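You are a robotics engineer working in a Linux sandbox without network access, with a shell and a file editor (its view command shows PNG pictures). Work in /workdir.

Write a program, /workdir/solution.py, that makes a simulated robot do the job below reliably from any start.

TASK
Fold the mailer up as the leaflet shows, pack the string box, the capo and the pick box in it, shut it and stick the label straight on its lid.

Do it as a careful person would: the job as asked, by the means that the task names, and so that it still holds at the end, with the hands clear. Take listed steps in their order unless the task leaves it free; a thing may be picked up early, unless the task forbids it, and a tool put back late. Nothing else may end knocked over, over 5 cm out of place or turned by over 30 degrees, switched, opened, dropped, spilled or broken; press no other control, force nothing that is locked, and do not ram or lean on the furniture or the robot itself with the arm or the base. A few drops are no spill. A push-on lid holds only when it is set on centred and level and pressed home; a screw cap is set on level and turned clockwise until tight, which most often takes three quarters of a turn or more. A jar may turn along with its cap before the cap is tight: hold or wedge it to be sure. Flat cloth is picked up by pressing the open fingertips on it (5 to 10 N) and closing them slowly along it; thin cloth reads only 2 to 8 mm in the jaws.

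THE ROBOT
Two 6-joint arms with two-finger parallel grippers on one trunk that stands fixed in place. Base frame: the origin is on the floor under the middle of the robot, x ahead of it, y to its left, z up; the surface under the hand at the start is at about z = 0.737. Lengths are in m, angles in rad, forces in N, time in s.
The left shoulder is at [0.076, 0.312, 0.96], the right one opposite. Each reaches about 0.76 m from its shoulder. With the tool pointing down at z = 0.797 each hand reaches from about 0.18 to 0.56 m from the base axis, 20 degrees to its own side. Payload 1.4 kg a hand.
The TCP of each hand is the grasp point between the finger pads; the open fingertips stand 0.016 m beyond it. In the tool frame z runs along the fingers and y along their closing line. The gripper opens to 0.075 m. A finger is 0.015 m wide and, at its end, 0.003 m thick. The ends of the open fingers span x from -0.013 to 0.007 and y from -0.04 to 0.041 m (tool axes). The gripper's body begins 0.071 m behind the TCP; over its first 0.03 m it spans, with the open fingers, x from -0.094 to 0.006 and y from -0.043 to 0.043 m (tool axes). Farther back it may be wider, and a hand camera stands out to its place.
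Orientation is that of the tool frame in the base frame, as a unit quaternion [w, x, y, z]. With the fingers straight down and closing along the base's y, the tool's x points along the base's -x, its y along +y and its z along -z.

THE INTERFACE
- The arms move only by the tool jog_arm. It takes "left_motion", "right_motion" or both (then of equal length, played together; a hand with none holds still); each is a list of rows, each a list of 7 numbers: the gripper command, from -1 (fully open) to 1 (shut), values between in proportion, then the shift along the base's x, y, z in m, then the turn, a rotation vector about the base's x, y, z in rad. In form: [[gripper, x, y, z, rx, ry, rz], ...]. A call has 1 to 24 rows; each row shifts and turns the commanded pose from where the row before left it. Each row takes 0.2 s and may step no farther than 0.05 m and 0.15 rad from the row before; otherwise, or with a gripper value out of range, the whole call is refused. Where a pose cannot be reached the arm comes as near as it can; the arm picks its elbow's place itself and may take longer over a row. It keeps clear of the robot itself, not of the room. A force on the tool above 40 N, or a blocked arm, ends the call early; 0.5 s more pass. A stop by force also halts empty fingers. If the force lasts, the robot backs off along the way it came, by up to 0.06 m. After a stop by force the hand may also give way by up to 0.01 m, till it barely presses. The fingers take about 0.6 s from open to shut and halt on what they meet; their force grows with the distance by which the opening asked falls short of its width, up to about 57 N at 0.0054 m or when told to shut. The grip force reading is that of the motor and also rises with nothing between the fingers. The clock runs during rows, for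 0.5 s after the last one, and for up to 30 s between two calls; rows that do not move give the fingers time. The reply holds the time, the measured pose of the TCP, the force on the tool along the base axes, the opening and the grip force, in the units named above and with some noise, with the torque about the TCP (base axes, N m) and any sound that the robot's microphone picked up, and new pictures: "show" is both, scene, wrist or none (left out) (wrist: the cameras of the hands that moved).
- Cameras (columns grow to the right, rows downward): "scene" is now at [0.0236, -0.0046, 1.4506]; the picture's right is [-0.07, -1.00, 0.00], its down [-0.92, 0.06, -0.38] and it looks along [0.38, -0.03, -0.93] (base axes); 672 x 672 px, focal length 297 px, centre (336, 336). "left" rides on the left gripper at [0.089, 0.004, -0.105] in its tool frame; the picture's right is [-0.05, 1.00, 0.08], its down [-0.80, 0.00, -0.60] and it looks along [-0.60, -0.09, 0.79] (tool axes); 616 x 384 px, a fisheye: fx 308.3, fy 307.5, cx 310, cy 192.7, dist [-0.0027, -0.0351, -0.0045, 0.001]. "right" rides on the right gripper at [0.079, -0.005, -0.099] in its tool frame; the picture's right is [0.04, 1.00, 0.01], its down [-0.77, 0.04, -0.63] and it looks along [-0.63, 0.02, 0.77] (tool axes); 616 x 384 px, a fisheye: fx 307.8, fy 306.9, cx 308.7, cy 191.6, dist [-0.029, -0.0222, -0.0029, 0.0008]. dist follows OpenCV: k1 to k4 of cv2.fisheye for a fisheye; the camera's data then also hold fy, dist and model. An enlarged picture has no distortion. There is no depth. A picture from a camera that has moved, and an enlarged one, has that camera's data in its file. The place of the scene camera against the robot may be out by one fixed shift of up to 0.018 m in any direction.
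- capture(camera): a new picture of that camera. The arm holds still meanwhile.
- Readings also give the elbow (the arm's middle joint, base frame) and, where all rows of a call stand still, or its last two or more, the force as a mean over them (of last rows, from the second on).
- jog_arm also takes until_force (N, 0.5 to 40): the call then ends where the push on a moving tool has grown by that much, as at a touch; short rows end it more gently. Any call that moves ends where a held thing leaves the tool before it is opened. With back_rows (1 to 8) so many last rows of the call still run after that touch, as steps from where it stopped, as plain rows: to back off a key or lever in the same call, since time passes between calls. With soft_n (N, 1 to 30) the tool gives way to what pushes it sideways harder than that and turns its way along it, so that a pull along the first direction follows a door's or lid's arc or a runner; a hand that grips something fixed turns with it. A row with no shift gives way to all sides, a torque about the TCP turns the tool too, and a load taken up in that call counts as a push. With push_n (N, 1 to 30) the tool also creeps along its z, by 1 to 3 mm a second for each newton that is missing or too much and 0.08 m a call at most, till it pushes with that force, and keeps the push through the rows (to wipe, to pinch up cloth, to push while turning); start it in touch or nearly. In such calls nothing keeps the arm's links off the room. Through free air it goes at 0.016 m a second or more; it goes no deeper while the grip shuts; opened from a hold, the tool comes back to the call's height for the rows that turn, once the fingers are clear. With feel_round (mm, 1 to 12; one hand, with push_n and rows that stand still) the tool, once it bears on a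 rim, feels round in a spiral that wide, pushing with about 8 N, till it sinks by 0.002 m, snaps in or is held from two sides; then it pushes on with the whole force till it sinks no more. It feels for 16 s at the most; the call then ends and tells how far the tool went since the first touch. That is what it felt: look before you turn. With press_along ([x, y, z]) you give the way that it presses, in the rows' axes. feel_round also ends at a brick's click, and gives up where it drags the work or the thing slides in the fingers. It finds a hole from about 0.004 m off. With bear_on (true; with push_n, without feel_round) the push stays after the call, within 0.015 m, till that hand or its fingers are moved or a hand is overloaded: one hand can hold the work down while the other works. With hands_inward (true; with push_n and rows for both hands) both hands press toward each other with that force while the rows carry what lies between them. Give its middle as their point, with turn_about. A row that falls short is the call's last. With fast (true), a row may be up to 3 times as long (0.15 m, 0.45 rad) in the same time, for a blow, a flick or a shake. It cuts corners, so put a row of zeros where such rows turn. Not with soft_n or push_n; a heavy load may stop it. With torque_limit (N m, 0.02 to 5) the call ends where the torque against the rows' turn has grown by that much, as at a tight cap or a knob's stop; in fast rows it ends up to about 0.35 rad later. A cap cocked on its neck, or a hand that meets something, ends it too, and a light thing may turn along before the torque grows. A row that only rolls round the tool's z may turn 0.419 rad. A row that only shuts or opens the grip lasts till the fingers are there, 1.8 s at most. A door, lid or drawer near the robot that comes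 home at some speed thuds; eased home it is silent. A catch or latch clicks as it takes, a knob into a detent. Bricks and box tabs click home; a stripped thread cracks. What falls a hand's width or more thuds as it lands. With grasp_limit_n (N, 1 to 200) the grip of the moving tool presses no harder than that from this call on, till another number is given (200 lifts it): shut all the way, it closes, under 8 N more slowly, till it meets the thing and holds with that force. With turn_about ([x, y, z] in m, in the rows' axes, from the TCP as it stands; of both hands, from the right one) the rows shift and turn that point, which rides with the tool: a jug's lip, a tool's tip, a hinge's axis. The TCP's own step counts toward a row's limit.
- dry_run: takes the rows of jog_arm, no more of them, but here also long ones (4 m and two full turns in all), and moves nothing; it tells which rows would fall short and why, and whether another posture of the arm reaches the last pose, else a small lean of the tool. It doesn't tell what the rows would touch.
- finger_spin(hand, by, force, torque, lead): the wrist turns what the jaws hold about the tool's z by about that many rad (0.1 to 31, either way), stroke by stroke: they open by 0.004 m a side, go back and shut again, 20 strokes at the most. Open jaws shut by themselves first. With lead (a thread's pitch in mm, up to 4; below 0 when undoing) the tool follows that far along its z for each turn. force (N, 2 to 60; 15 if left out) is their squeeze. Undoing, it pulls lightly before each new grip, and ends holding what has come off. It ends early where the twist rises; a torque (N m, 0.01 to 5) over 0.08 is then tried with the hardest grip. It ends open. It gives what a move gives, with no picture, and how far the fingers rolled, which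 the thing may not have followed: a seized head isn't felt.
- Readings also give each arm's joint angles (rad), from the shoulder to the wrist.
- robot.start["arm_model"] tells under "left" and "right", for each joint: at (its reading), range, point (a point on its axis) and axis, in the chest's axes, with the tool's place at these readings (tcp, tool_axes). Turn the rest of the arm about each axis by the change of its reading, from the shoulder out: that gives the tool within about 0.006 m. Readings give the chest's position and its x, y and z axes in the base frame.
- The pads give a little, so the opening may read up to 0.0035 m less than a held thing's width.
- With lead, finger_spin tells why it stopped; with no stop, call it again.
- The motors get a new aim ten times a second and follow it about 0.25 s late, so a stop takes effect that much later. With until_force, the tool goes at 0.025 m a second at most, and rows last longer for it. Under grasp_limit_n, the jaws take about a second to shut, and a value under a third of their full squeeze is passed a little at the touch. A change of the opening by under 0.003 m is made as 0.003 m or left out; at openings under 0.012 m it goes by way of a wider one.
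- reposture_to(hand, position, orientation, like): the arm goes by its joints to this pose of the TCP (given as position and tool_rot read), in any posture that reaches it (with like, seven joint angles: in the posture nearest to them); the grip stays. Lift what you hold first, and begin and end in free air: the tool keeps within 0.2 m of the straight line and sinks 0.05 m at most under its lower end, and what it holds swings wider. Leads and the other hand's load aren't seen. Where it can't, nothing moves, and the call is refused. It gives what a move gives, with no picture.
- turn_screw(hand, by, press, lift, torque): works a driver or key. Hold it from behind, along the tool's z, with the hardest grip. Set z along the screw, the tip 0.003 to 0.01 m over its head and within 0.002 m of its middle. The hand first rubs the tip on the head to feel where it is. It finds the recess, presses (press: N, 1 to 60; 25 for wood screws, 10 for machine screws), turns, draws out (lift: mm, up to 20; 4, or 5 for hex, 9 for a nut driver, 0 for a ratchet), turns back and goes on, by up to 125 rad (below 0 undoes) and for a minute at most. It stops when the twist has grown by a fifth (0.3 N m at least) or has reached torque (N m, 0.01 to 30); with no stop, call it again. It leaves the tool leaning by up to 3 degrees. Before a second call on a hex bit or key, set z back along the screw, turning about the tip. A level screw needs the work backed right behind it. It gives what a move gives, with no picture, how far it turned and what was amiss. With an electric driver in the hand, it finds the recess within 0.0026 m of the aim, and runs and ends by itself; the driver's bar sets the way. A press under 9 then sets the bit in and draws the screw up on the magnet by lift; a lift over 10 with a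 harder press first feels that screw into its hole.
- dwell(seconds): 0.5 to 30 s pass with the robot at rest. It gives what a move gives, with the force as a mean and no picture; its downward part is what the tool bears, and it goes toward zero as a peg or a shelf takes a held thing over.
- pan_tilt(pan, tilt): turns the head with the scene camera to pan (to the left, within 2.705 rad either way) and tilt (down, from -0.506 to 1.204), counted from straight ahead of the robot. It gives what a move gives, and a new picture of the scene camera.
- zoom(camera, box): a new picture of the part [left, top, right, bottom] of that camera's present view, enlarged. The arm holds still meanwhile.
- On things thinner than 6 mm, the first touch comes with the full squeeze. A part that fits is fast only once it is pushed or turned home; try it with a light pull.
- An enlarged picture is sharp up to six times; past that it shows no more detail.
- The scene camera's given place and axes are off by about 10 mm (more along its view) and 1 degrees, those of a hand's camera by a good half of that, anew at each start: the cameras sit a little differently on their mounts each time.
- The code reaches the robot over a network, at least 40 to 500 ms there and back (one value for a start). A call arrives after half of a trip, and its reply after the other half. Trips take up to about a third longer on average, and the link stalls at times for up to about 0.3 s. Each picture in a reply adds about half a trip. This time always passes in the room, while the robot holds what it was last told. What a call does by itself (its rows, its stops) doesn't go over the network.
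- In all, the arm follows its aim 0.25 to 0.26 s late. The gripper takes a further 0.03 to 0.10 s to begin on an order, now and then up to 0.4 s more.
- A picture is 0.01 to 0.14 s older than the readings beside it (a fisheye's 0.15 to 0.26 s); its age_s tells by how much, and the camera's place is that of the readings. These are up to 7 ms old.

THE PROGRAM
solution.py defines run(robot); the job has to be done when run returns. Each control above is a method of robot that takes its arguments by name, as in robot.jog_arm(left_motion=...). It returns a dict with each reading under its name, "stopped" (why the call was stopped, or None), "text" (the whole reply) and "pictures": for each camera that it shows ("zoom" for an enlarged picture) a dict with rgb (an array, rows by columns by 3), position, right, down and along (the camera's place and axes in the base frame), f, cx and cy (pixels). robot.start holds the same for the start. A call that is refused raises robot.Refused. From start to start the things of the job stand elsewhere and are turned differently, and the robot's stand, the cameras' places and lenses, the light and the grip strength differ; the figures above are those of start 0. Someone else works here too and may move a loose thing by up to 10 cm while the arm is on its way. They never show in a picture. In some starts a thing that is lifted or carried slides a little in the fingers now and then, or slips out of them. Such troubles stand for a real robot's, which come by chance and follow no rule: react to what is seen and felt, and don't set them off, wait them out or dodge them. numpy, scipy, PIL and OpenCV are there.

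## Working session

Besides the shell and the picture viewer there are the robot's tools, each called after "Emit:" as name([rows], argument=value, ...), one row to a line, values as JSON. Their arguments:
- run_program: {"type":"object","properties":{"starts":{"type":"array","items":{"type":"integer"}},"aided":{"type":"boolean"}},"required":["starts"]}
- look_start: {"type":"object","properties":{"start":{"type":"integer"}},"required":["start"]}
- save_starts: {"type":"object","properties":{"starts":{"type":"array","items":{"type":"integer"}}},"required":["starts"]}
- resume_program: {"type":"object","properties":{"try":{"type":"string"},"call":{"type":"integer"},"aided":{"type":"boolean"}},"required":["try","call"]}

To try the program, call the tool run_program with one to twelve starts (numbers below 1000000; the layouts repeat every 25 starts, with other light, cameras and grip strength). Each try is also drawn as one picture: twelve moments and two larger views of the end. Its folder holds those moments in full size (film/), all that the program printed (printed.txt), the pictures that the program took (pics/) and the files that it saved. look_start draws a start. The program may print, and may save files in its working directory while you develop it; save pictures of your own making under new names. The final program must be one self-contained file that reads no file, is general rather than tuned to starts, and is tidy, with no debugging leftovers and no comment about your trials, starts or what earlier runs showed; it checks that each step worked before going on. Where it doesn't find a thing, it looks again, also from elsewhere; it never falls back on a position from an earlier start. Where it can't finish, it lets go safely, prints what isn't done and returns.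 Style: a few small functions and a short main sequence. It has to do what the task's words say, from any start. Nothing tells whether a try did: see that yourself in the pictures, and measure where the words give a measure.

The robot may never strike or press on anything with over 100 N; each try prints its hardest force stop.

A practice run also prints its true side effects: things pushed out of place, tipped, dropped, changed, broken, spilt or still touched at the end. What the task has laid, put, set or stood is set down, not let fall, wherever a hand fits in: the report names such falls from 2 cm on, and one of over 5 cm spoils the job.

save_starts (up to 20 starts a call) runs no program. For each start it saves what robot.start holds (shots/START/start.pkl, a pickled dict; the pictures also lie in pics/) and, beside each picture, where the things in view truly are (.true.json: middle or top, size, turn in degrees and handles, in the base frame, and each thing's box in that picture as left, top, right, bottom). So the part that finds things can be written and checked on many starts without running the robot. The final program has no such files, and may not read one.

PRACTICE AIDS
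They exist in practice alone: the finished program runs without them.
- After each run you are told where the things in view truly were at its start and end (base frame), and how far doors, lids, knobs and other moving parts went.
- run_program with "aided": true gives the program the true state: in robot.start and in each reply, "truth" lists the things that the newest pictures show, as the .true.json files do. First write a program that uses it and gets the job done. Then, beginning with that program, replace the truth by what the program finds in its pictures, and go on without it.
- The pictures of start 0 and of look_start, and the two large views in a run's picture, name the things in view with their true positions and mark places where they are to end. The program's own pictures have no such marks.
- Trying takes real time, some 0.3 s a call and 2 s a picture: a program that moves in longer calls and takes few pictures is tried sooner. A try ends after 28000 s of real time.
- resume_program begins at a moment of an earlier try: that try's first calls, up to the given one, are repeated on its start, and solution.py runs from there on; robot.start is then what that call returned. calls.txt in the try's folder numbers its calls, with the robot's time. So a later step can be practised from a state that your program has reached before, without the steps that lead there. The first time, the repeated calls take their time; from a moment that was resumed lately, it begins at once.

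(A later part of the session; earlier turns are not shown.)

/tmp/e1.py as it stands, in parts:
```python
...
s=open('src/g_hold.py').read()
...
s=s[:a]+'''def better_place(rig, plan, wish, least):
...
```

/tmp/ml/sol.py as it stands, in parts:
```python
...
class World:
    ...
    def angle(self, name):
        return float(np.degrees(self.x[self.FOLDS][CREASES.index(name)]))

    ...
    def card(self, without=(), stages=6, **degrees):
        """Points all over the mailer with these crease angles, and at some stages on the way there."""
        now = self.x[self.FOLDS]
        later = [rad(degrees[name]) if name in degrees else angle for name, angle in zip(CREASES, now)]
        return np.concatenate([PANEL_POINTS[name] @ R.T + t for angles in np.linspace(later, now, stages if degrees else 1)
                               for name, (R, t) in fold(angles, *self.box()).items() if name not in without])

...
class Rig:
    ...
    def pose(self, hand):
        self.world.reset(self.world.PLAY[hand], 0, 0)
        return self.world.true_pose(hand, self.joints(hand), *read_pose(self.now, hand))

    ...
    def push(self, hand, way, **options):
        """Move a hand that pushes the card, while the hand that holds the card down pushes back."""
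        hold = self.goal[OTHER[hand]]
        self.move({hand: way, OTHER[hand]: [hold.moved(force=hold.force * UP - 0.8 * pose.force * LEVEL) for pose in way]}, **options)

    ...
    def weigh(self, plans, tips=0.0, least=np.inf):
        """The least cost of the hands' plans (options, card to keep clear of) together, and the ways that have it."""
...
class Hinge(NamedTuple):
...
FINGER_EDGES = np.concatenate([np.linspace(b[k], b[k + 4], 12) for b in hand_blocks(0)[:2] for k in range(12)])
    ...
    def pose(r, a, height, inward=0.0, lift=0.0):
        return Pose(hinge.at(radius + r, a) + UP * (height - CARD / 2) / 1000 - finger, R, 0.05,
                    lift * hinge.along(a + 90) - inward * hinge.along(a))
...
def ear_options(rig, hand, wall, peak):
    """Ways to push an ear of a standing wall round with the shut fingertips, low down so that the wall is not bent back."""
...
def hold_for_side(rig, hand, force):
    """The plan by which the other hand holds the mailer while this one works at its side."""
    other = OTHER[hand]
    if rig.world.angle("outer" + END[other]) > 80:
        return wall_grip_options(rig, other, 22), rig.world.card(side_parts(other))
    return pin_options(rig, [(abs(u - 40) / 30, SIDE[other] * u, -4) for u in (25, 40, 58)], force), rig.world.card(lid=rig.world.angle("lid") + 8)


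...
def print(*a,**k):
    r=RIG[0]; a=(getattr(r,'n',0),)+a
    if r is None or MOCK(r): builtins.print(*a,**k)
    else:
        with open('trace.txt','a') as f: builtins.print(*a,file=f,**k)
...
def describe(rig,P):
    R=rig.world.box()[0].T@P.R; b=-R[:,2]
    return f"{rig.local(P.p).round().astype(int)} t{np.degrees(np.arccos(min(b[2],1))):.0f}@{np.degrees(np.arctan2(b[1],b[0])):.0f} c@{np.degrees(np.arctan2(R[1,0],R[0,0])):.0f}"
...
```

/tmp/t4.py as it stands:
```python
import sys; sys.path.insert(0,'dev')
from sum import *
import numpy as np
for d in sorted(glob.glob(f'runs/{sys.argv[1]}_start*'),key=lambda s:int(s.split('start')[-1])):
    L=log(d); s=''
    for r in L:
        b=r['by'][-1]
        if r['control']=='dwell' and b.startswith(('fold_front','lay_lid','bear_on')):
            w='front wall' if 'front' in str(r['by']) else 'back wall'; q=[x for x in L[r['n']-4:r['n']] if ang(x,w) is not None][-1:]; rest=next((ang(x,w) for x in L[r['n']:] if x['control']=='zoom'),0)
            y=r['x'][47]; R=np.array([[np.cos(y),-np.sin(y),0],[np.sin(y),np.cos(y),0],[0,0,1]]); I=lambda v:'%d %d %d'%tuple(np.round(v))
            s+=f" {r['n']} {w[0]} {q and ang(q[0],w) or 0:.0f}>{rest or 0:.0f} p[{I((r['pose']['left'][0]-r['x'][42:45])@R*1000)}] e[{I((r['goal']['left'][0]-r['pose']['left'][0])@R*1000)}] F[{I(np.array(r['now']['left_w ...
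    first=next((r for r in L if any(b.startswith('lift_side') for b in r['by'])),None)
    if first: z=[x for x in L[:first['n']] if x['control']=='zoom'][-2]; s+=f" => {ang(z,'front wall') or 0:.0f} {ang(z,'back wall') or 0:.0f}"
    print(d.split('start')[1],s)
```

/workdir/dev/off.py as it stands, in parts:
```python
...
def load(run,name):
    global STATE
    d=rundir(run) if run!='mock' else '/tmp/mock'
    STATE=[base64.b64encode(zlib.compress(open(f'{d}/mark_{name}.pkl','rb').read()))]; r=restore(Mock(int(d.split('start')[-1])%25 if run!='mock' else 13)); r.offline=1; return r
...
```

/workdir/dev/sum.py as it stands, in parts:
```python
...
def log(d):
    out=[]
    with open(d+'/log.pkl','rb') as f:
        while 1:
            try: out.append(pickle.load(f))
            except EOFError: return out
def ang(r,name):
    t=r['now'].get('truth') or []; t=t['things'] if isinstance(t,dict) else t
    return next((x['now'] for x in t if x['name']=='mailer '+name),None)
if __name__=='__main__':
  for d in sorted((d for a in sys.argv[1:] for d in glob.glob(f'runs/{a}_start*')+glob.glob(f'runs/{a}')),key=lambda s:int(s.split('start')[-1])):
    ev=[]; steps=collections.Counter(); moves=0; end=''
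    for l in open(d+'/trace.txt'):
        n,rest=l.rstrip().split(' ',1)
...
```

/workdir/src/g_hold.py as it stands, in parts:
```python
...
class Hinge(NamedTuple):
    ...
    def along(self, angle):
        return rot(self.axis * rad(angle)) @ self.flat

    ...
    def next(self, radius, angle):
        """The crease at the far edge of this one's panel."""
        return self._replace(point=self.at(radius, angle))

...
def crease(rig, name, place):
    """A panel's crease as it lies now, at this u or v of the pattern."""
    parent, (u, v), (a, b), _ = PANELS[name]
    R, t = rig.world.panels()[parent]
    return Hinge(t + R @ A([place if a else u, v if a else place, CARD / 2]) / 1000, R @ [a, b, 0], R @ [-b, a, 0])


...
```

Emit:
run_program(starts=[4,6,8,10,11,14,15,17,18,19,21,23], aided=true)

```text
start 4: the simulator could not run this start; take another

start 6: the simulator could not run this start; take another

start 8: the simulator could not run this start; take another

start 10: the simulator could not run this start; take another

start 11: the simulator could not run this start; take another

start 14: the simulator could not run this start; take another

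start 15: the simulator could not run this start; take another

start 17: the simulator could not run this start; take another

start 18: the simulator could not run this start; take another

start 19: the simulator could not run this start; take another

start 21: the simulator could not run this start; take another

start 23: the simulator could not run this start; take another
```

```bash
cd /workdir; ls -t runs | head -3; cat /tmp/am.txt; ps aux | grep -c "mock.py"; df -h /workdir /tmp | cat; du -sh runs; free -g | head -2; for n in $(seq 0 24); do echo "$n $(grep -c MOVE /tmp/ml/$n.txt) $(grep END /tmp/ml/$n.txt | cut -c1-110)"; done
```

```text
119_start11
119_start14
119_start6
6
Filesystem      Size  Used Avail Use% Mounted on
/dev/vda        252G  6.3G   75G   8% /
/dev/vda        252G  6.3G   75G   8% /
4.4G	runs
               total        used        free      shared  buff/cache   available
Mem:               3           0           2           0           0           3
0 6 494 END ok t=886 real 151 cpu 150
1 9 514 END ok t=915 real 176 cpu 174
2 8 504 END ok t=880 real 172 cpu 161
3 9 515 END ok t=927 real 388 cpu 258
4 7 505 END ok t=921 real 366 cpu 172
5 11 544 END ok t=980 real 887 cpu 190
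6 6 495 END ok t=891 real 1042 cpu 162
7 0 
8 0 
9 4 438 END ok t=809 real 184 cpu 107
10 5 446 END ok t=845 real 186 cpu 99
11 4 440 END ok t=831 real 275 cpu 111
12 5 444 END ok t=811 real 361 cpu 141
13 4 437 END ok t=824 real 265 cpu 121
14 8 473 END ok t=866 real 236 cpu 134
15 3 430 END ok t=800 real 185 cpu 100
16 4 435 END ok t=810 real 139 cpu 109
17 16 557 END ok t=1055 real 201 cpu 178
18 3 433 END ok t=809 real 97 cpu 93
19 8 472 END ok t=858 real 150 cpu 131
20 7 466 END ok t=862 real 156 cpu 133
21 6 457 END ok t=847 real 131 cpu 127
22 8 479 END ok t=897 real 149 cpu 144
23 8 485 END ok t=918 real 130 cpu 125
24 12 510 END ok t=948 real 130 cpu 127
```

```bash
cd /workdir && ls runs/119_start*/ | head -40; ps aux --sort=-rss | head -8 | cut -c1-170; dmesg 2>/dev/null | grep -i "oom\|killed" | tail -5; tail -n 2 /tmp/ml/7.txt /tmp/ml/8.txt; free -m
```

```text
runs/119_start10/:
data.pkl
log.pkl
mark_0.pkl
mark_111.pkl
mark_155.pkl
mark_196.pkl
mark_243.pkl
mark_244.pkl
mark_257.pkl
mark_272.pkl
mark_288.pkl
mark_331.pkl
mark_348.pkl
mark_70.pkl
mark_71.pkl
mark_96.pkl
ov_004_s.jpg
ov_014_l.jpg
ov_017_l.jpg
ov_020_l.jpg
ov_023_l.jpg
ov_026_l.jpg
ov_029_l.jpg
ov_032_l.jpg
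ov_035_l.jpg
ov_038_r.jpg
ov_041_r.jpg
ov_044_r.jpg
ov_048_r.jpg
ov_051_r.jpg
ov_054_r.jpg
ov_057_r.jpg
ov_060_r.jpg
ov_062_s.jpg
ov_071_s.jpg
ov_078_l.jpg
ov_096_s.jpg
ov_103_l.jpg
ov_111_s.jpg
USER       PID %CPU %MEM    VSZ   RSS TTY      STAT START   TIME COMMAND
root         1  0.2  0.3  67596 15416 ?        S<Ll 07:07   2:44 /process_api --firecracker-init --addr 0.0.0.0:2024 --max-ws-buffer-size 32768 --block-local-connections 
agent      733  0.0  0.1   6728  5624 ?        Ss   07:07   0:01 bash /dev/fd/3
agent    19131  0.0  0.1   7112  4244 ?        R    22:41   0:00 ps aux --sort=-rss
agent    18866  0.0  0.1   5260  4192 ?        S    22:32   0:00 sh -c SOL=/tmp/ml/sol.py python3 dev/mock.py 8 > /tmp/ml/8.txt 2>&1
==> /tmp/ml/7.txt <==

==> /tmp/ml/8.txt <==
               total        used        free      shared  buff/cache   available
Mem:            3984         697        2809          13         732        3287
Swap:              0           0           0
```

```bash
cd /workdir && python3 dev/sum.py 119 | cut -c1-900; sed -i "s/rest=next((ang(x,w) for x in L\[r\['n'\]:\] if x\['control'\]=='zoom'),0)/rest=[ang(x,w) for x in L[r['n']:r['n']+4] if ang(x,w)][-1]/; s/z=\[x for x in L\[:first\['n'\]\] if x\['control'\]=='zoom'\]\[-2\]/z=[x for x in L[:first['n']] if ang(x,'front wall') and ang(x,'back wall')][-1]/; s/'bear_on'/'bear_down'/" /tmp/t4.py; python3 /tmp/t4.py 119
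```

```text
== 119_start4  | moves 4 | 
    374 left side : fingers close on nothing
== 119_start6  | moves 5 | squaring mailer up×2 packing×2
== 119_start8  | moves 11 | squaring mailer up×2
    392 cost146; 393 STOP; 393 left front ear in: an arm was stopped on its way
== 119_start10  | moves 5 | left front ear in×2
== 119_start11  | moves 6 | squaring mailer up×2 left front ear in×2 left side×3
    431 STOP; 431 left side : an arm was stopped on its way
== 119_start14  | moves 6 | 
== 119_start15  | moves 1 | left front ear in×2
== 119_start17  | moves 19 | front×3 left front ear in×2
    392 front : mailer does not turn; 560 left front ear in: it is not seen where it was
== 119_start18  | moves 3 | left side×3
    393 STOP; 393 left side : an arm was stopped on its way
== 119_start19  | moves 4 | left front ear in×2
== 119_start21  | moves 4 | front×3 squaring mailer up×2 right back ear in×2
    187 front : a flap does not come up from table
== 119_start23  | moves 8 | squaring mailer up×2 left front ear in×2Traceback (most recent call last):
  File "/tmp/t4.py", line 9, in <module>
    w='front wall' if 'front' in str(r['by']) else 'back wall'; q=[x for x in L[r['n']-4:r['n']] if ang(x,w) is not None][-1:]; rest=[ang(x,w) for x in L[r['n']:r['n']+4] if ang(x,w)][-1]
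                                                                                                                                     ~~~~~~~~~~~~~~~~~~~~~~~~~~~~~~~~~~~~~~~~~~~~~~~~~~^^^^
IndexError: list index out of range
```

```bash
cd /workdir && sed -i "s/L\[r\['n'\]:r\['n'\]+4\] if ang(x,w)\]\[-1\]/L[r['n']:r['n']+14] if ang(x,w)][:4][-1]/" /tmp/t4.py; python3 /tmp/t4.py 119; for s in 10 15 19 23; do ./tr 119_start$s | sed -n '/left front ear in 0/,/left back ear in 0/p' | cut -c1-130; done
```

```text
257 - left front ear in 0
257 plan 17 46s l[-112 -115 73] t16@-80 c@-137 | r[58 -4 21] t55@-36 c@-126
267 peak err [-22 13 10] back=89 fearL=26 front=99 outerL=-2 topL=2
268 done F11/19 err [-23 13 10] fearL=4 front=94 outerL=0
272 - left front ear in 1
272 plan 18 25s l[-128 -115 59] t40@-80 c@-38 | r[25 -4 21] t30@-85 c@-85
283 peak err [-6 2 4] fearL=172 front=82
284 done F2/20 err [-6 2 4] fearL=101
288 - left back ear in 0
262 - left front ear in 0
262 plan 21 72s l[-112 -115 72] t16@-80 c@-161 | r[58 -4 21] t55@-41 c@-112
272 peak back=92 bearL=-27 fearL=143 front=89
273 done F1/19 fearL=80 front=86
277 - left front ear in 1
277 plan 21 74s l[-136 -41 69] t24@-140 c@-41 | r[58 -4 21] t55@-41 c@-112
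286 peak fearL=157
287 done F1/18 fearL=94
291 - left back ear in 0
287 - left front ear in 0
297 peak err [-14 7 6] back=84 fearL=17 front=113 outerL=-6 outerR=2 topL=5
298 done F9/21 err [-15 7 7] fearL=4 front=94 outerL=0 topL=1
302 - left front ear in 1
302 plan 13 7s l[-130 -106 64] t32@-80 c@-17 | r[40 -4 21] t30@-81 c@-81
313 peak fearL=169 front=87
314 done F2/19 fearL=99
318 - left back ear in 0
318 - left front ear in 0
318 plan 11 8s l[-117 -116 72] t16@-100 c@-177 | r[58 -4 21] t43@-36 c@-104
328 peak err [-23 13 12] back=84 fearL=42
329 done F14/23 err [-24 13 13] fearL=11
333 - left front ear in 1
333 plan 13 8s l[-143 -101 64] t32@-100 c@-23 | r[40 -4 21] t30@-85 c@-85
342 peak fearL=167 front=87
343 done F1/23 fearL=97
347 - left back ear in 0Traceback (most recent call last):
  File "/tmp/t4.py", line 9, in <module>
    w='front wall' if 'front' in str(r['by']) else 'back wall'; q=[x for x in L[r['n']-4:r['n']] if ang(x,w) is not None][-1:]; rest=[ang(x,w) for x in L[r['n']:r['n']+14] if ang(x,w)][:4][-1]
                                                                                                                                     ~~~~~~~~~~~~~~~~~~~~~~~~~~~~~~~~~~~~~~~~~~~~~~~~~~~~~~~^^^^
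IndexError: list index out of range
```

```bash
cd /workdir && cat > /tmp/t5.py <<'EOF'
import sys; sys.path.insert(0,'dev')
from sum import *
import numpy as np
which=sys.argv[1]; side,wall=which.split()
for d in [d for a in sys.argv[2:] for d in sorted(glob.glob(f'runs/{a}_start*'),key=lambda s:int(s.split('start')[-1]))]:
    L=log(d); T=open(d+'/trace.txt').read().split('\n')
    for i,l in enumerate(T):
        if f'- folding the {which} ear in' in l:
            n=int(l.split()[0]); last=lambda nm:next((ang(x,nm) for x in L[:n][::-1] if ang(x,nm) is not None),0)
            rest=T[i+1:]; rest=rest[:next((k for k,x in enumerate(rest) if ' - ' in x[:8]),len(rest))]
            g=lambda key:re.sub(' +',' ',next((x for x in rest[::-1] if key in x),'')).split(key)[-1]
            print(d[5:8]+'/'+d.split('start')[1],n,'w%.0f e%.0f'%(last(wall+' wall'),last(which+' ear')),'|',re.sub(r' \d+s','',g(' plan').split('|')[0]),'|',' '.join(w for w in re.sub(r'\(.*\)','',g(' peak')).replace('err ','').split() if not w.startswith(('outer','top','inner'))))
EOF
python3 /tmp/t5.py "left front" 118 119
```

```text
118/0 298 w86 e-3 |  11 l[-146 -103 66] t24@-120 c@-160  | [ 0 -1 0] back=86 fearL=162 front=81
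118/1 338 w87 e-3 |  7 l[-127 -119 57] t40@-80 c@-12  | [0 0 0] back=86 fearL=167 front=82
118/3 343 w93 e-37 |  4 l[-124 -128 65] t32@-100 c@-133  | [ 0 -1 0] back=78 fearL=165 front=88
118/5 343 w93 e-38 |  16 l[-113 -115 72] t16@-80 c@-157  | [-2 -1 0] back=88 fearL=154 front=88
118/7 334 w87 e-5 |  5 l[-146 -103 66] t24@-120 c@-161  | [ 0 -1 0] back=83 fearL=169 front=83
118/12 249 w87 e-4 |  15 l[-114 -116 57] t40@-60 c@-36  | [-1 -2 1] back=88 bearL=-6 fearL=166 front=82
118/13 255 w88 e-7 |  6 l[-126 -122 57] t40@-80 c@-8  | [-1 1 0] back=84 fearL=166 front=84
118/16 262 w94 e-37 |  11 l[ -97 -128 66] t32@-60 c@-23  | [-1 0 0] back=85 fearL=161 front=89
118/20 284 w94 e-38 |  7 l[-113 -115 72] t16@-80 c@-158  | [ 0 1 -1] back=82 fearL=168 front=88
119/4 270 w94 e-38 |  11 l[-119 -105 64] t32@-60 c@-48  | [-2 1 0] back=85 fearL=168 front=88
119/6 317 w94 e-39 |  8 l[-109 -107 75] t8@-60 c@-158  | [ 0 -2 0] back=85 fearL=153 front=90
119/8 363 w93 e-35 |  146 l[ -96 -137 53] t48@-60 c@-2  | 
119/10 257 w94 e-40 |  17 l[-112 -115 73] t16@-80 c@-137  | [-22 13 10] back=89 fearL=26 front=99
119/10 272 w94 e4 |  18 l[-128 -115 59] t40@-80 c@-38  | [-6 2 4] fearL=172 front=82
119/11 279 w94 e-40 |  14 l[-113 -115 73] t16@-80 c@-137  | [-21 8 10] back=85 fearL=20 front=107
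119/11 295 w94 e4 |  14 l[-128 -115 59] t40@-80 c@-38  | [-1 -1 0] fearL=172 front=88
119/14 289 w71 e-22 |  5 l[-103 -132 45] t48@-60 c@-25  | [-1 0 0] back=91 fearL=170 front=83
119/15 262 w93 e-38 |  21 l[-112 -115 72] t16@-80 c@-161  | [-1 0 -1] back=92 bearL=-27 fearL=143 front=89
119/15 277 w86 e80 |  21 l[-136 -41 69] t24@-140 c@-41  | [ 0 -1 0] fearL=157
119/17 558 w95 e-41 |  24 l[-103 -119 71] t24@-60 c@-105  | 
119/17 564 w95 e-41 |  24 l[-103 -120 71] t24@-60 c@-105  | 
119/18 258 w94 e-39 |  14 l[-114 -114 72] t16@-80 c@-127  | [-1 0 -1] back=88 fearL=168 front=89
119/19 287 w94 e-38 |  7 l[ -96 -129 66] t32@-60 c@-4  | [-14 7 6] back=84 fearL=17 front=113
119/19 302 w94 e4 |  13 l[-130 -106 64] t32@-80 c@-17  | [-1 -1 0] fearL=169 front=87
119/21 354 w90 e-40 |  14 l[-111 -117 70] t16@-80 c@-155  | [-1 -1 0] back=88 fearL=165 front=88
119/23 318 w93 e-39 |  11 l[-117 -116 72] t16@-100 c@-177  | [-23 13 12] back=84 fearL=42
119/23 333 w94 e11 |  13 l[-143 -101 64] t32@-100 c@-23  | [-2 2 0] fearL=167 front=87
```

```bash
cd /workdir && cat > /tmp/t.py <<'EOF'
exec(open('/workdir/dev/off.py').read())
print=builtins.print
import resource
for a in sys.argv[1:]:
    run,n=a.split(','); rig=load(run,int(n)); w=rig.world; hand=LEFT; t=time.time()
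    c,ways=rig.weigh({hand:(list(ear_options(rig,hand,'front',170)),w.card(['fearL'])),RIGHT:hold_for_side(rig,hand,16)})
    ear=crease(rig,'fearL',-72); up=crease(rig,'front',0).along(w.angle('front')); s=''
    for ang,P in zip(np.linspace(w.angle('fearL')-16,170,14),ways[hand].push[2:]):
        hull=FINGER_EDGES@P.R.T*1000; hull=hull[hull@up<35]; k=(hull@ear.along(ang+90)).argmax(); s+=' %.0f:h%.0f/%.0f'%(ang,hull[k]@up+12,hull[k]@ear.along(ang+90))
    print(a,'%.0f %.0fs'%(c,time.time()-t),describe(rig,ways[hand].push[6]),s,resource.getrusage(0).ru_maxrss//1000)
EOF
python3 /tmp/t.py 119_start19,287 119_start10,257 119_start23,318 119_start4,270 119_start18,258 119_start19,302; cat /tmp/am.txt; ls -lt /tmp/ml | head -4
```

```text
119_start19,287 10 3s [-137  -53   11] t16@-60 c@-7  -54:h45/10 -37:h45/6 -20:h15/4 -3:h15/3 15:h11/3 32:h43/5 49:h13/6 66:h13/7 84:h13/7 101:h13/7 118:h15/7 135:h16/6 153:h16/6 170:h16/6 155
119_start10,257 25 3s [-138  -55   11] t40@-120 c@-140  -56:h46/4 -39:h44/3 -21:h46/4 -4:h16/5 13:h17/5 31:h16/4 48:h17/4 66:h16/4 83:h16/3 100:h10/3 118:h45/8 135:h11/6 153:h44/9 170:h47/22 159
119_start23,318 15 3s [-138  -53   11] t24@-140 c@-179  -54:h12/7 -37:h12/6 -20:h12/4 -3:h45/3 15:h15/4 32:h15/4 49:h16/5 66:h16/5 84:h16/5 101:h16/4 118:h41/4 135:h46/8 153:h9/5 170:h44/10 163
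119_start4,270 14 3s [-129  -35   10] t16@-100 c@-49  -16:h41/6 -2:h17/4 13:h16/4 27:h15/4 41:h43/3 56:h12/3 70:h12/5 84:h13/6 99:h13/7 113:h14/7 127:h15/7 141:h13/7 156:h47/8 170:h13/7 163
119_start18,258 18 3s [-138  -54   12] t40@-100 c@-81  -55:h45/3 -38:h15/4 -20:h16/4 -3:h16/5 14:h16/5 32:h16/4 49:h15/4 66:h11/3 84:h11/5 101:h12/6 118:h12/7 135:h14/7 153:h14/7 170:h14/7 164
119_start19,302 13 3s [-131  -36   10] t8@-140 c@-1  -14:h45/5 0:h13/2 14:h43/4 28:h13/5 43:h13/6 57:h13/7 71:h13/7 85:h13/7 99:h14/7 113:h14/7 128:h15/7 142:h16/6 156:h15/6 170:h16/5 165
total 304
-rw-r--r-- 1 agent agent      0 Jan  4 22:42 10.txt
-rw-r--r-- 1 agent agent   5611 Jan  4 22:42 7.txt
-rw-r--r-- 1 agent agent      0 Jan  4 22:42 9.txt
```

```bash
cd /workdir && ./tr 119_start19 | grep "front wall\|back wall" | tr '\n' ' '; echo; python3 dev/lg.py 119_start19 205 226 l front fearL fearR outerL outerR | cut -c1-150; python3 - <<'EOF'
import sys; sys.path.insert(0,'/workdir/dev')
from sum import *
for d,n in (('119_start10',257),('119_start11',279),('119_start19',287),('119_start23',318),('119_start4',270),('119_start6',317),('119_start15',262),('119_start18',258),('119_start21',354),('118_start3',343),('118_start20',284)):
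    L=log('/workdir/runs/'+d); k=next(r['n'] for r in L[n:] if r['by'][-1].startswith('step'))
    last=lambda nm:next((ang(x,nm) for x in L[:k-1][::-1] if ang(x,nm) is not None),0)
    print(d,[last(x) for x in('front wall','left front ear','left outer wall','left wall top')])
EOF
```

```text
71 - back wall 0 105 - back wall 1 120 - front wall 0 158 - front wall 1 218 - back wall 0 
205 track  l[-30 -11 18] e[2 7 -2] F[-4 -4 14] g36 front=150 fearL=-42 fearR=-42 outerL=0 outerR=0 box[2 2 1 0 t0] 
206 track  l[-29 -11 17] e[2 6 -2] F[-4 -4 14] g36 front=150 fearL=-43 fearR=-43 outerL=0 outerR=0 box[2 2 1 0 t0] 
207 track  l[-29 -11 17] e[2 6 -2] F[-3 -6 13] g36 front=151 fearL=-45 fearR=-45 outerL=0 outerR=0 box[2 2 1 0 t0] 
208 track  l[-29 -11 17] e[2 6 -2] F[-4 -5 13] g36 front=152 fearL=-47 fearR=-47 outerL=0 outerR=0 box[2 2 1 0 t0] 
209 bear_down  l[-28 -9 15] e[2 5 0] F[-4 -4 14] g36 front=155 fearL=-57 fearR=-57 outerL=0 outerR=0 box[3 3 1 0 t0] 
210 bear_down  l[-28 -8 14] e[2 4 2] F[-3 -4 13] g36 front=158 fearL=-68 fearR=-68 outerL=0 outerR=0 box[3 3 1 0 t0] 
211 bear_down  l[-28 -8 14] e[2 4 2] F[-3 -4 13] g36 front=158 fearL=-69 fearR=-69 outerL=0 outerR=0 box[3 3 1 0 t0] 
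212 bear_down  l[-28 -8 14] e[2 4 2] F[-3 -4 12] g36  
213     front=158 fearL=-70 fearR=-70 outerL=0 outerR=0 box[4 4 1 0 t0] 
214 fold_front  l[-18 -55 83] e[0 2 3] F[0 0 -1] g35 front=94 fearL=-38 fearR=-38 outerL=-0 outerR=0 box[4 4 1 0 t0] 
215 let_go  l[-18 -55 83] e[0 2 4] F[-1 0 0] g35 front=94 fearL=-38 fearR=-38 outerL=0 outerR=0 box[4 4 1 0 t0] 
216 let_go  l[-18 -55 83] e[0 2 4] F[0 -1 1] g35  
217 travel  l[-393 -131 199] e[-1 0 1] F[0 0 1] g75 fearL=-38 fearR=-38 outerL=0 box[4 4 1 0 t0] 
219 travel  l[-105 232 99] e[-1 1 0] F[1 -3 1] g0 fearR=-38 outerR=0 box[1 1 1 0 t0] 
221 take_hold  l[-106 232 100] e[0 0 -1] F[0 0 0] g0  
222 settle  l[-106 232 100] e[0 0 -1] F[1 0 1] g0  
223 settle  l[-106 232 100] e[0 0 -1] F[1 -1 0] g0  
224 settle  l[-106 232 100] e[0 0 -1] F[0 0 1] g0  
225 settle  l[-106 232 100] e[0 0 -1] F[0 -1 0] g0  
226 take_hold  l[-106 232 100] e[0 0 -1] F[0 0 0] g0  
119_start10 [94.2, -40.3, -0.0, 1.2]
119_start11 [93.8, -39.5, -0.0, 1.1]
119_start19 [93.9, -38.2, 0.0, 1.1]
119_start23 [93.1, -38.6, 0.0, 1.1]
119_start4 [93.7, -38.4, 0.0, 1.1]
119_start6 [93.6, -38.8, 0.0, 1.0]
119_start15 [93.3, -38.4, -0.0, 1.2]
119_start18 [93.6, -39.1, -0.0, 1.1]
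119_start21 [90.5, -40.5, -0.0, 1.1]
118_start3 [93.0, -36.8, -0.0, 0.8]
118_start20 [93.5, -37.7, -0.0, 1.1]
```

```bash
cd /workdir && cat > dev/walls.py <<'EOF'
import sys; sys.path.insert(0,'dev')
from sum import *
for d in sorted(glob.glob(f'runs/{sys.argv[1]}_start*'),key=lambda s:int(s.split('start')[-1])):
    L=log(d); s=''; last=lambda nm,k:next((ang(x,nm) for x in L[:k][::-1] if ang(x,nm) is not None),0); seen=set()
    for r in L:
        b=r['by'][-1]
        if r['control']=='dwell' and b.startswith('bear_down'):
            w='front wall' if 'front' in str(r['by']) else 'back wall'; k=next((x['n'] for x in L[r['n']:] if x['control']=='zoom'),len(L))
            s+=f" {w[0]}{last(w,r['n']):.0f}>{last(w,k):.0f}"
        if b.startswith('roll_in'):
            h='left' if r['now']['left_finger_gap']>.02 else 'right'
            if h not in seen: seen.add(h); k=next(x['n'] for x in L[:r['n']][::-1] if x['control']=='zoom'); s+=f" | {h[0]} {last('front wall',k):.0f}/{last('back wall',k):.0f} ears {last(h+' front ear',k):.0f}/{last(h+' back ear',k):.0f}:"
            s+=' r%.0f'%((r['pose'][h][0][2]-r['x'][44])*1000)
        if b.startswith('press_home') and r['now'][h+'_finger_force']>40: s+=' z%.0fg%.0f'%((r['pose'][h][0][2]-r['x'][44])*1000,r['now'][h+'_finger_gap']*1000)
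        if 'click' in r['now']['text']: s+=' CLICK'
        if r['now']['stopped'] and 'left the tool' not in r['now']['stopped'] and r['control']=='jog_arm': s+=f" STOP{r['n']}:{b.split(':')[0]}"
    print(d.split('start')[1],s)
EOF
python3 dev/walls.py 119
```

```text
4  f159>94 b148>148
6  f159>94 b151>151 | l 86/80 ears 85/92: r25 z17g9 CLICK | r 88/88 ears 90/96: r20 z16g9 CLICK
8  f158>93 b150>150 STOP393:travel
10  f160>94 b155>155
11  f160>94 b148>148 | l 84/81 ears 99/90: r23 z17g9 STOP431:press_home
14  f159>95 b156>156
15  f159>94 b154>154
17  f160>95 b150>150
18  f159>94 b154>154 | l 86/82 ears 94/92: r29 z19g8 STOP393:press_home z17g8 CLICK
19  f158>94 b148>148 | l 83/80 ears 98/94: r20 z17g8 CLICK
21  f159>95 b153>153
23  f159>93 b150>150 | l 86/82 ears 96/89: r41 z19g16 z13g9 CLICK
```

```bash
cd /workdir && python3 dev/lg.py 119_start11 429 432 lr outerL topL innerL; python3 dev/lg.py 119_start18 391 394 lr outerL topL innerL;  python3 dev/lg.py 119_start18 407 412 lr outerL topL innerL; python3 - <<'EOF'
import sys; sys.path.insert(0,'/workdir/dev')
from sum import *
for d in sorted(glob.glob('/workdir/runs/11[89]_start*')):
    for r in log(d):
        s=r['now']['stopped']
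        if s and r['control']=='jog_arm': print(d[14:],r['n'],r['by'][-1],re.sub('the commanded pose.*','',s)[11:150])
EOF
```

```text
429 roll_in  l[-75 -7 23] e[-4 6 -8] F[-2 -2 3] g40 r[60 -8 4] e[1 2 -1] F[2 -2 22] g0 outerL=90 topL=99 innerL=39 box[1 0 2 -1 t0] 
430 press_home  l[-75 -6 19] e[-4 5 -3] F[-3 -2 3] g40 r[62 -5 5] e[-1 -1 -2] F[1 -2 15] g0 outerL=90 topL=99 innerL=42 box[1 0 2 -1 t0] 
431 press_home  l[-88 -3 17] e[-5 3 -2] F[0 -1 0] g9 r[59 2 10] e[2 -7 -7] F[0 1 -1] g0 outerL=90 topL=71 innerL=110 box[6 1 2 -1 t0] stopped in row 4 (right hand): the force on the to
432 draw_back  l[-86 -25 78] e[-2 2 6] F[-1 1 -1] g24 r[59 1 9] e[-1 1 0] F[0 0 0] g0 outerL=90 topL=70 innerL=109 box[7 1 2 0 t0] 
391 roll_in  l[-76 -4 29] e[-4 2 -14] F[-3 -2 3] g40 r[58 -9 3] e[1 3 -1] F[2 -2 23] g0 outerL=90 topL=99 innerL=34 box[1 -1 2 0 t0] 
392 press_home  l[-76 0 22] e[-5 -1 -6] F[-3 -1 4] g40 r[59 -6 5] e[-1 1 -2] F[0 -3 15] g0 outerL=90 topL=99 innerL=40 box[1 -1 2 0 t0] 
393 press_home  l[-88 2 19] e[-7 -4 -4] F[0 0 0] g8 r[57 0 10] e[1 -6 -8] F[-1 0 -1] g0 outerL=90 topL=70 innerL=111 box[6 0 2 0 t0] stopped in row 3 (right hand): the force on the to
394 draw_back  l[-85 -19 80] e[-3 0 5] F[0 1 0] g23 r[57 0 10] e[0 0 0] F[0 0 0] g0 outerL=90 topL=70 innerL=109 box[6 0 2 -1 t0] 
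407     outerL=90 topL=70 innerL=109 box[1 1 2 1 t0] 
408 roll_side  l[-90 6 18] e[-7 1 -3] F[0 -2 0] g40 r[60 -8 1] e[-3 3 2] F[0 -2 22] g0 outerL=90 topL=70 innerL=109 box[0 1 2 0 t0] 
409 press_home  l[-89 7 18] e[-8 0 -2] F[0 0 0] g40 r[58 -5 4] e[0 0 -1] F[0 -1 12] g0  
410 press_home  l[-94 7 17] e[-3 -1 -1] F[-1 -1 6] g8 r[58 -5 4] e[0 0 -1] F[0 -1 10] g0 outerL=90 topL=69 innerL=111 box[0 1 2 -1 t0] 
411 press_home  l[-97 5 11] e[-1 6 -4] F[0 -4 24] g9 r[58 -4 4] e[0 -1 -1] F[0 -1 12] g0 outerL=90 topL=82 innerL=99 box[0 1 2 -1 t0] 
118_start0 470 roll_in:1758 row 18 (left hand): the held thing left the tool; 
118_start0 475 roll_side:1787 row 3 (right hand): the force on the tool passed its limit at 40 N (the readings are from after the stop); 
118_start13 602 crease_tuck:1983 row 3 (left hand): the held thing left the tool; 
118_start13 625 lead_lid_down:2009 row 4 (left hand): the held thing left the tool; 
118_start16 363 press_home:1768 row 4 (right hand): the force on the tool passed its limit at 40 N (the readings are from after the stop); 
118_start20 713 crease_tuck:1983 row 4 (left hand): the held thing left the tool; 
118_start22 141 move_mailer:1358 row 5 (left hand): the force on the tool passed its limit at 40 N (the readings are from after the stop); 
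118_start5 433 lift_side:1728 row 9 (left hand): the held thing left the tool; 
119_start11 431 press_home:1808 row 4 (right hand): the force on the tool passed its limit at 40 N (the readings are from after the stop); 
119_start18 393 press_home:1808 row 3 (right hand): the force on the tool passed its limit at 40 N (the readings are from after the stop); 
119_start8 393 travel:941 row 24 (right hand): the force on the tool passed its limit at 48 N (the readings are from after the stop); 
```

```bash
cd /workdir && sed -n '/^2[5-9][0-9] /,$p' runs/119_start8/trace.txt | sed 's/  */ /g' | grep -v " see \| best [0-9] \| done F[0-9]/" | cut -c1-170 | tail -32; python3 - <<'EOF'
exec(open('/workdir/dev/off.py').read())
for run,n in (('119_start8',363),('119_start17',558)):
    rig=load(run,n)
    builtins.print({k:((b.middle*1000).round().tolist(),round(np.degrees(np.arctan2(b.axes[1,0],b.axes[0,0])))) for k,b in rig.obstacles.items() if k in('feeder','tray')},(rig.table.middle-rig.table.axes[:,0]*.5)*1000,(rig.obstacles['leaflet'].middle-rig.obstacles['leaflet'].axes[:,0]*.5)*1000)
EOF
```

```text
303 plan 2 18s l[-106 224 103] t60@-180 c@-76 | r[186 0 21] t15@-94 c@-125
345 done F19/27 (0.471 0.001 -56) err [1 0 0] back=150 bearL=-37 bearR=-19
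349 look (0.471 0.001 -56) err [1 0 0] 
350 look (0.471 0.001 -56) err [1 0 0] 
350 - squaring the mailer up 0 t=687
350 MOVE to (0.490 -0.000 -82) crowd [4.5 6.2 7.9 7.1 4.9]
350 best 11 l[-128 -16 21] t30@-154 c@-64 | r[125 12 21] t43@-94 c@-132
358 done F13/12 (0.490 -0.000 -82) err [-3 7 3] bearL=-12
362 look (0.494 -0.006 -85) err [1 1 0] 
363 look (0.494 -0.007 -85) err [1 0 0] 
363 - folding the left front ear in 0 t=717
363 here 244 -> goal (0.45 -0.00 -114) dislike 11
363 MOVE to (0.495 -0.000 -93) crowd [6. 5.4 4.7 5.3 6.5]
363 best 44 l[-185 -7 21] t15@-155 c@-65 | r[187 6 21] t0@-180 c@-95
363 why l 0 cost 4.7 d4.7 slack 808@8/3 table 10@1/2 card 1823@1/2 | [-189 14 3] t15@-155 c@-65
363 why r 0 cost 39.5 d27.0 slack 400@0/3 table 12@7/2 feeder -1@1/22 card 1827@7/2 | [182 -12 3] t0@-180 c@-95
374 done F13/13 (0.495 -0.000 -93) err [1 3 1] 
378 look (0.496 -0.003 -95) err [0 0 0] 
378 MOVE to (0.450 0.000 -114) crowd [4.9 4.3 3.7 2.3 0.8]
378 best 41 l[-187 -10 21] t15@-175 c@-85 | r[126 16 21] t55@-25 c@-70
378 why l 0 cost 5.1 d5.0 slack 245@8/2 table 10@7/2 leaflet 18@8/38 card 1833@1/2 | [-183 8 3] t15@-175 c@-85
378 why r 0 cost 36.4 d24.8 slack 526@8/2 table -16@7/26 feeder -0@0/18 card 1760@7/26 | [124 -44 3] t55@-25 c@-70
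388 done F13/12 (0.450 0.000 -114) err [-50 15 -13] fearR=-52 front=90
392 look (0.489 -0.011 -107) err [ 0 -1 0] fearR=-36
392 plan 146 137s l[ -96 -137 53] t48@-60 c@-2 | r[58 -4 21] t15@47 c@-72
392 why l 0 cost 49.0 d0.0 slack 468@14/4 table 7@15/19 tray 19@11/23 card -2@15/20 | [-106 -19 11] t48@-100 c@-12
392 why r 0 cost 97.0 d0.0 slack 347@0/2 table 10@1/5 card -7@0/12 | [58 -4 0] t15@47 c@-72
392 best 43 travel
392 why l 0 cost 0.0 d0.0 slack 275@0/3 table 57@22/2 card 50@20/3 | [-313 -206 91] t26@-21 c@-20
392 why r 0 cost 39.7 d3.8 slack 150@5/1 table 31@26/5 card -7@26/12 | [417 37 361] t34@-84 c@-111
393 ! stopped in row 24 (right hand): the force on the tool passed its limit at 48 N (the readin []
393 folding the left front ear in: an arm was stopped on its way
{'feeder': ([530.0, -292.0, 780.0], 4), 'tray': ([413.0, 300.0, 748.0], 9)} [220.  -15.  742.5] [725.   45.  742.5]
{'feeder': ([490.0, -308.0, 771.0], -2), 'tray': ([455.0, 287.0, 738.0], 9)} [225.  -70.  733.4] [720.    5.  733.4]
```

```bash
cd /workdir; pgrep -af "mock|xargs"; cat /tmp/am.txt; ls -la /tmp/ml | head -40; wc -l src/*.py dev/dbg.py; free -m
```

```text
18691 /bin/sh ./allmock
18701 xargs -P2 -I{} sh -c SOL=/tmp/ml/sol.py python3 dev/mock.py {} > /tmp/ml/{}.txt 2>&1
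19418 sh -c SOL=/tmp/ml/sol.py python3 dev/mock.py 11 > /tmp/ml/11.txt 2>&1
19443 sh -c SOL=/tmp/ml/sol.py python3 dev/mock.py 12 > /tmp/ml/12.txt 2>&1
total 312
drwxr-xr-x 2 agent agent   4096 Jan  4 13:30 .
drwxrwxrwt 9 root  root    4096 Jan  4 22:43 ..
-rw-r--r-- 1 agent agent   5061 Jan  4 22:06 0.txt
-rw-r--r-- 1 agent agent   5256 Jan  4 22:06 1.txt
-rw-r--r-- 1 agent agent   4704 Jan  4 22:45 10.txt
-rw-r--r-- 1 agent agent      0 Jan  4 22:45 11.txt
-rw-r--r-- 1 agent agent      0 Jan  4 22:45 12.txt
-rw-r--r-- 1 agent agent   3795 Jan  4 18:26 13.txt
-rw-r--r-- 1 agent agent   4645 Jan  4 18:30 14.txt
-rw-r--r-- 1 agent agent   3851 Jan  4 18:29 15.txt
-rw-r--r-- 1 agent agent   3903 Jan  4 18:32 16.txt
-rw-r--r-- 1 agent agent   7202 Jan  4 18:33 17.txt
-rw-r--r-- 1 agent agent   4264 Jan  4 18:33 18.txt
-rw-r--r-- 1 agent agent   4685 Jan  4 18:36 19.txt
-rw-r--r-- 1 agent agent   5169 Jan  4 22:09 2.txt
-rw-r--r-- 1 agent agent   4572 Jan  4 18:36 20.txt
-rw-r--r-- 1 agent agent   4334 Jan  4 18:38 21.txt
-rw-r--r-- 1 agent agent   4859 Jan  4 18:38 22.txt
-rw-r--r-- 1 agent agent   4843 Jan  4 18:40 23.txt
-rw-r--r-- 1 agent agent   5121 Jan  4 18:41 24.txt
-rw-r--r-- 1 agent agent   5583 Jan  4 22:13 3.txt
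-rw-r--r-- 1 agent agent   5107 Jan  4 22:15 4.txt
-rw-r--r-- 1 agent agent   5583 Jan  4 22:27 5.txt
-rw-r--r-- 1 agent agent   4840 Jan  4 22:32 6.txt
-rw-r--r-- 1 agent agent   5611 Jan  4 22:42 7.txt
-rw-r--r-- 1 agent agent   5197 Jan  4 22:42 8.txt
-rw-r--r-- 1 agent agent   5034 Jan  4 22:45 9.txt
-rw-r--r-- 1 agent agent 131647 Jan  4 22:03 sol.py
    74 src/a_geo.py
    84 src/b_model.py
   156 src/c_arm.py
   381 src/d_world.py
   289 src/e_rig.py
   200 src/f_find.py
   297 src/g_hold.py
   202 src/h_walls.py
   153 src/i_sides.py
   110 src/j_pack.py
   133 src/k_lid.py
    85 src/l_label.py
    42 src/m_main.py
   241 dev/dbg.py
  2447 total
               total        used        free      shared  buff/cache   available
Mem:            3984         590        2966          13         681        3394
Swap:              0           0           0
```

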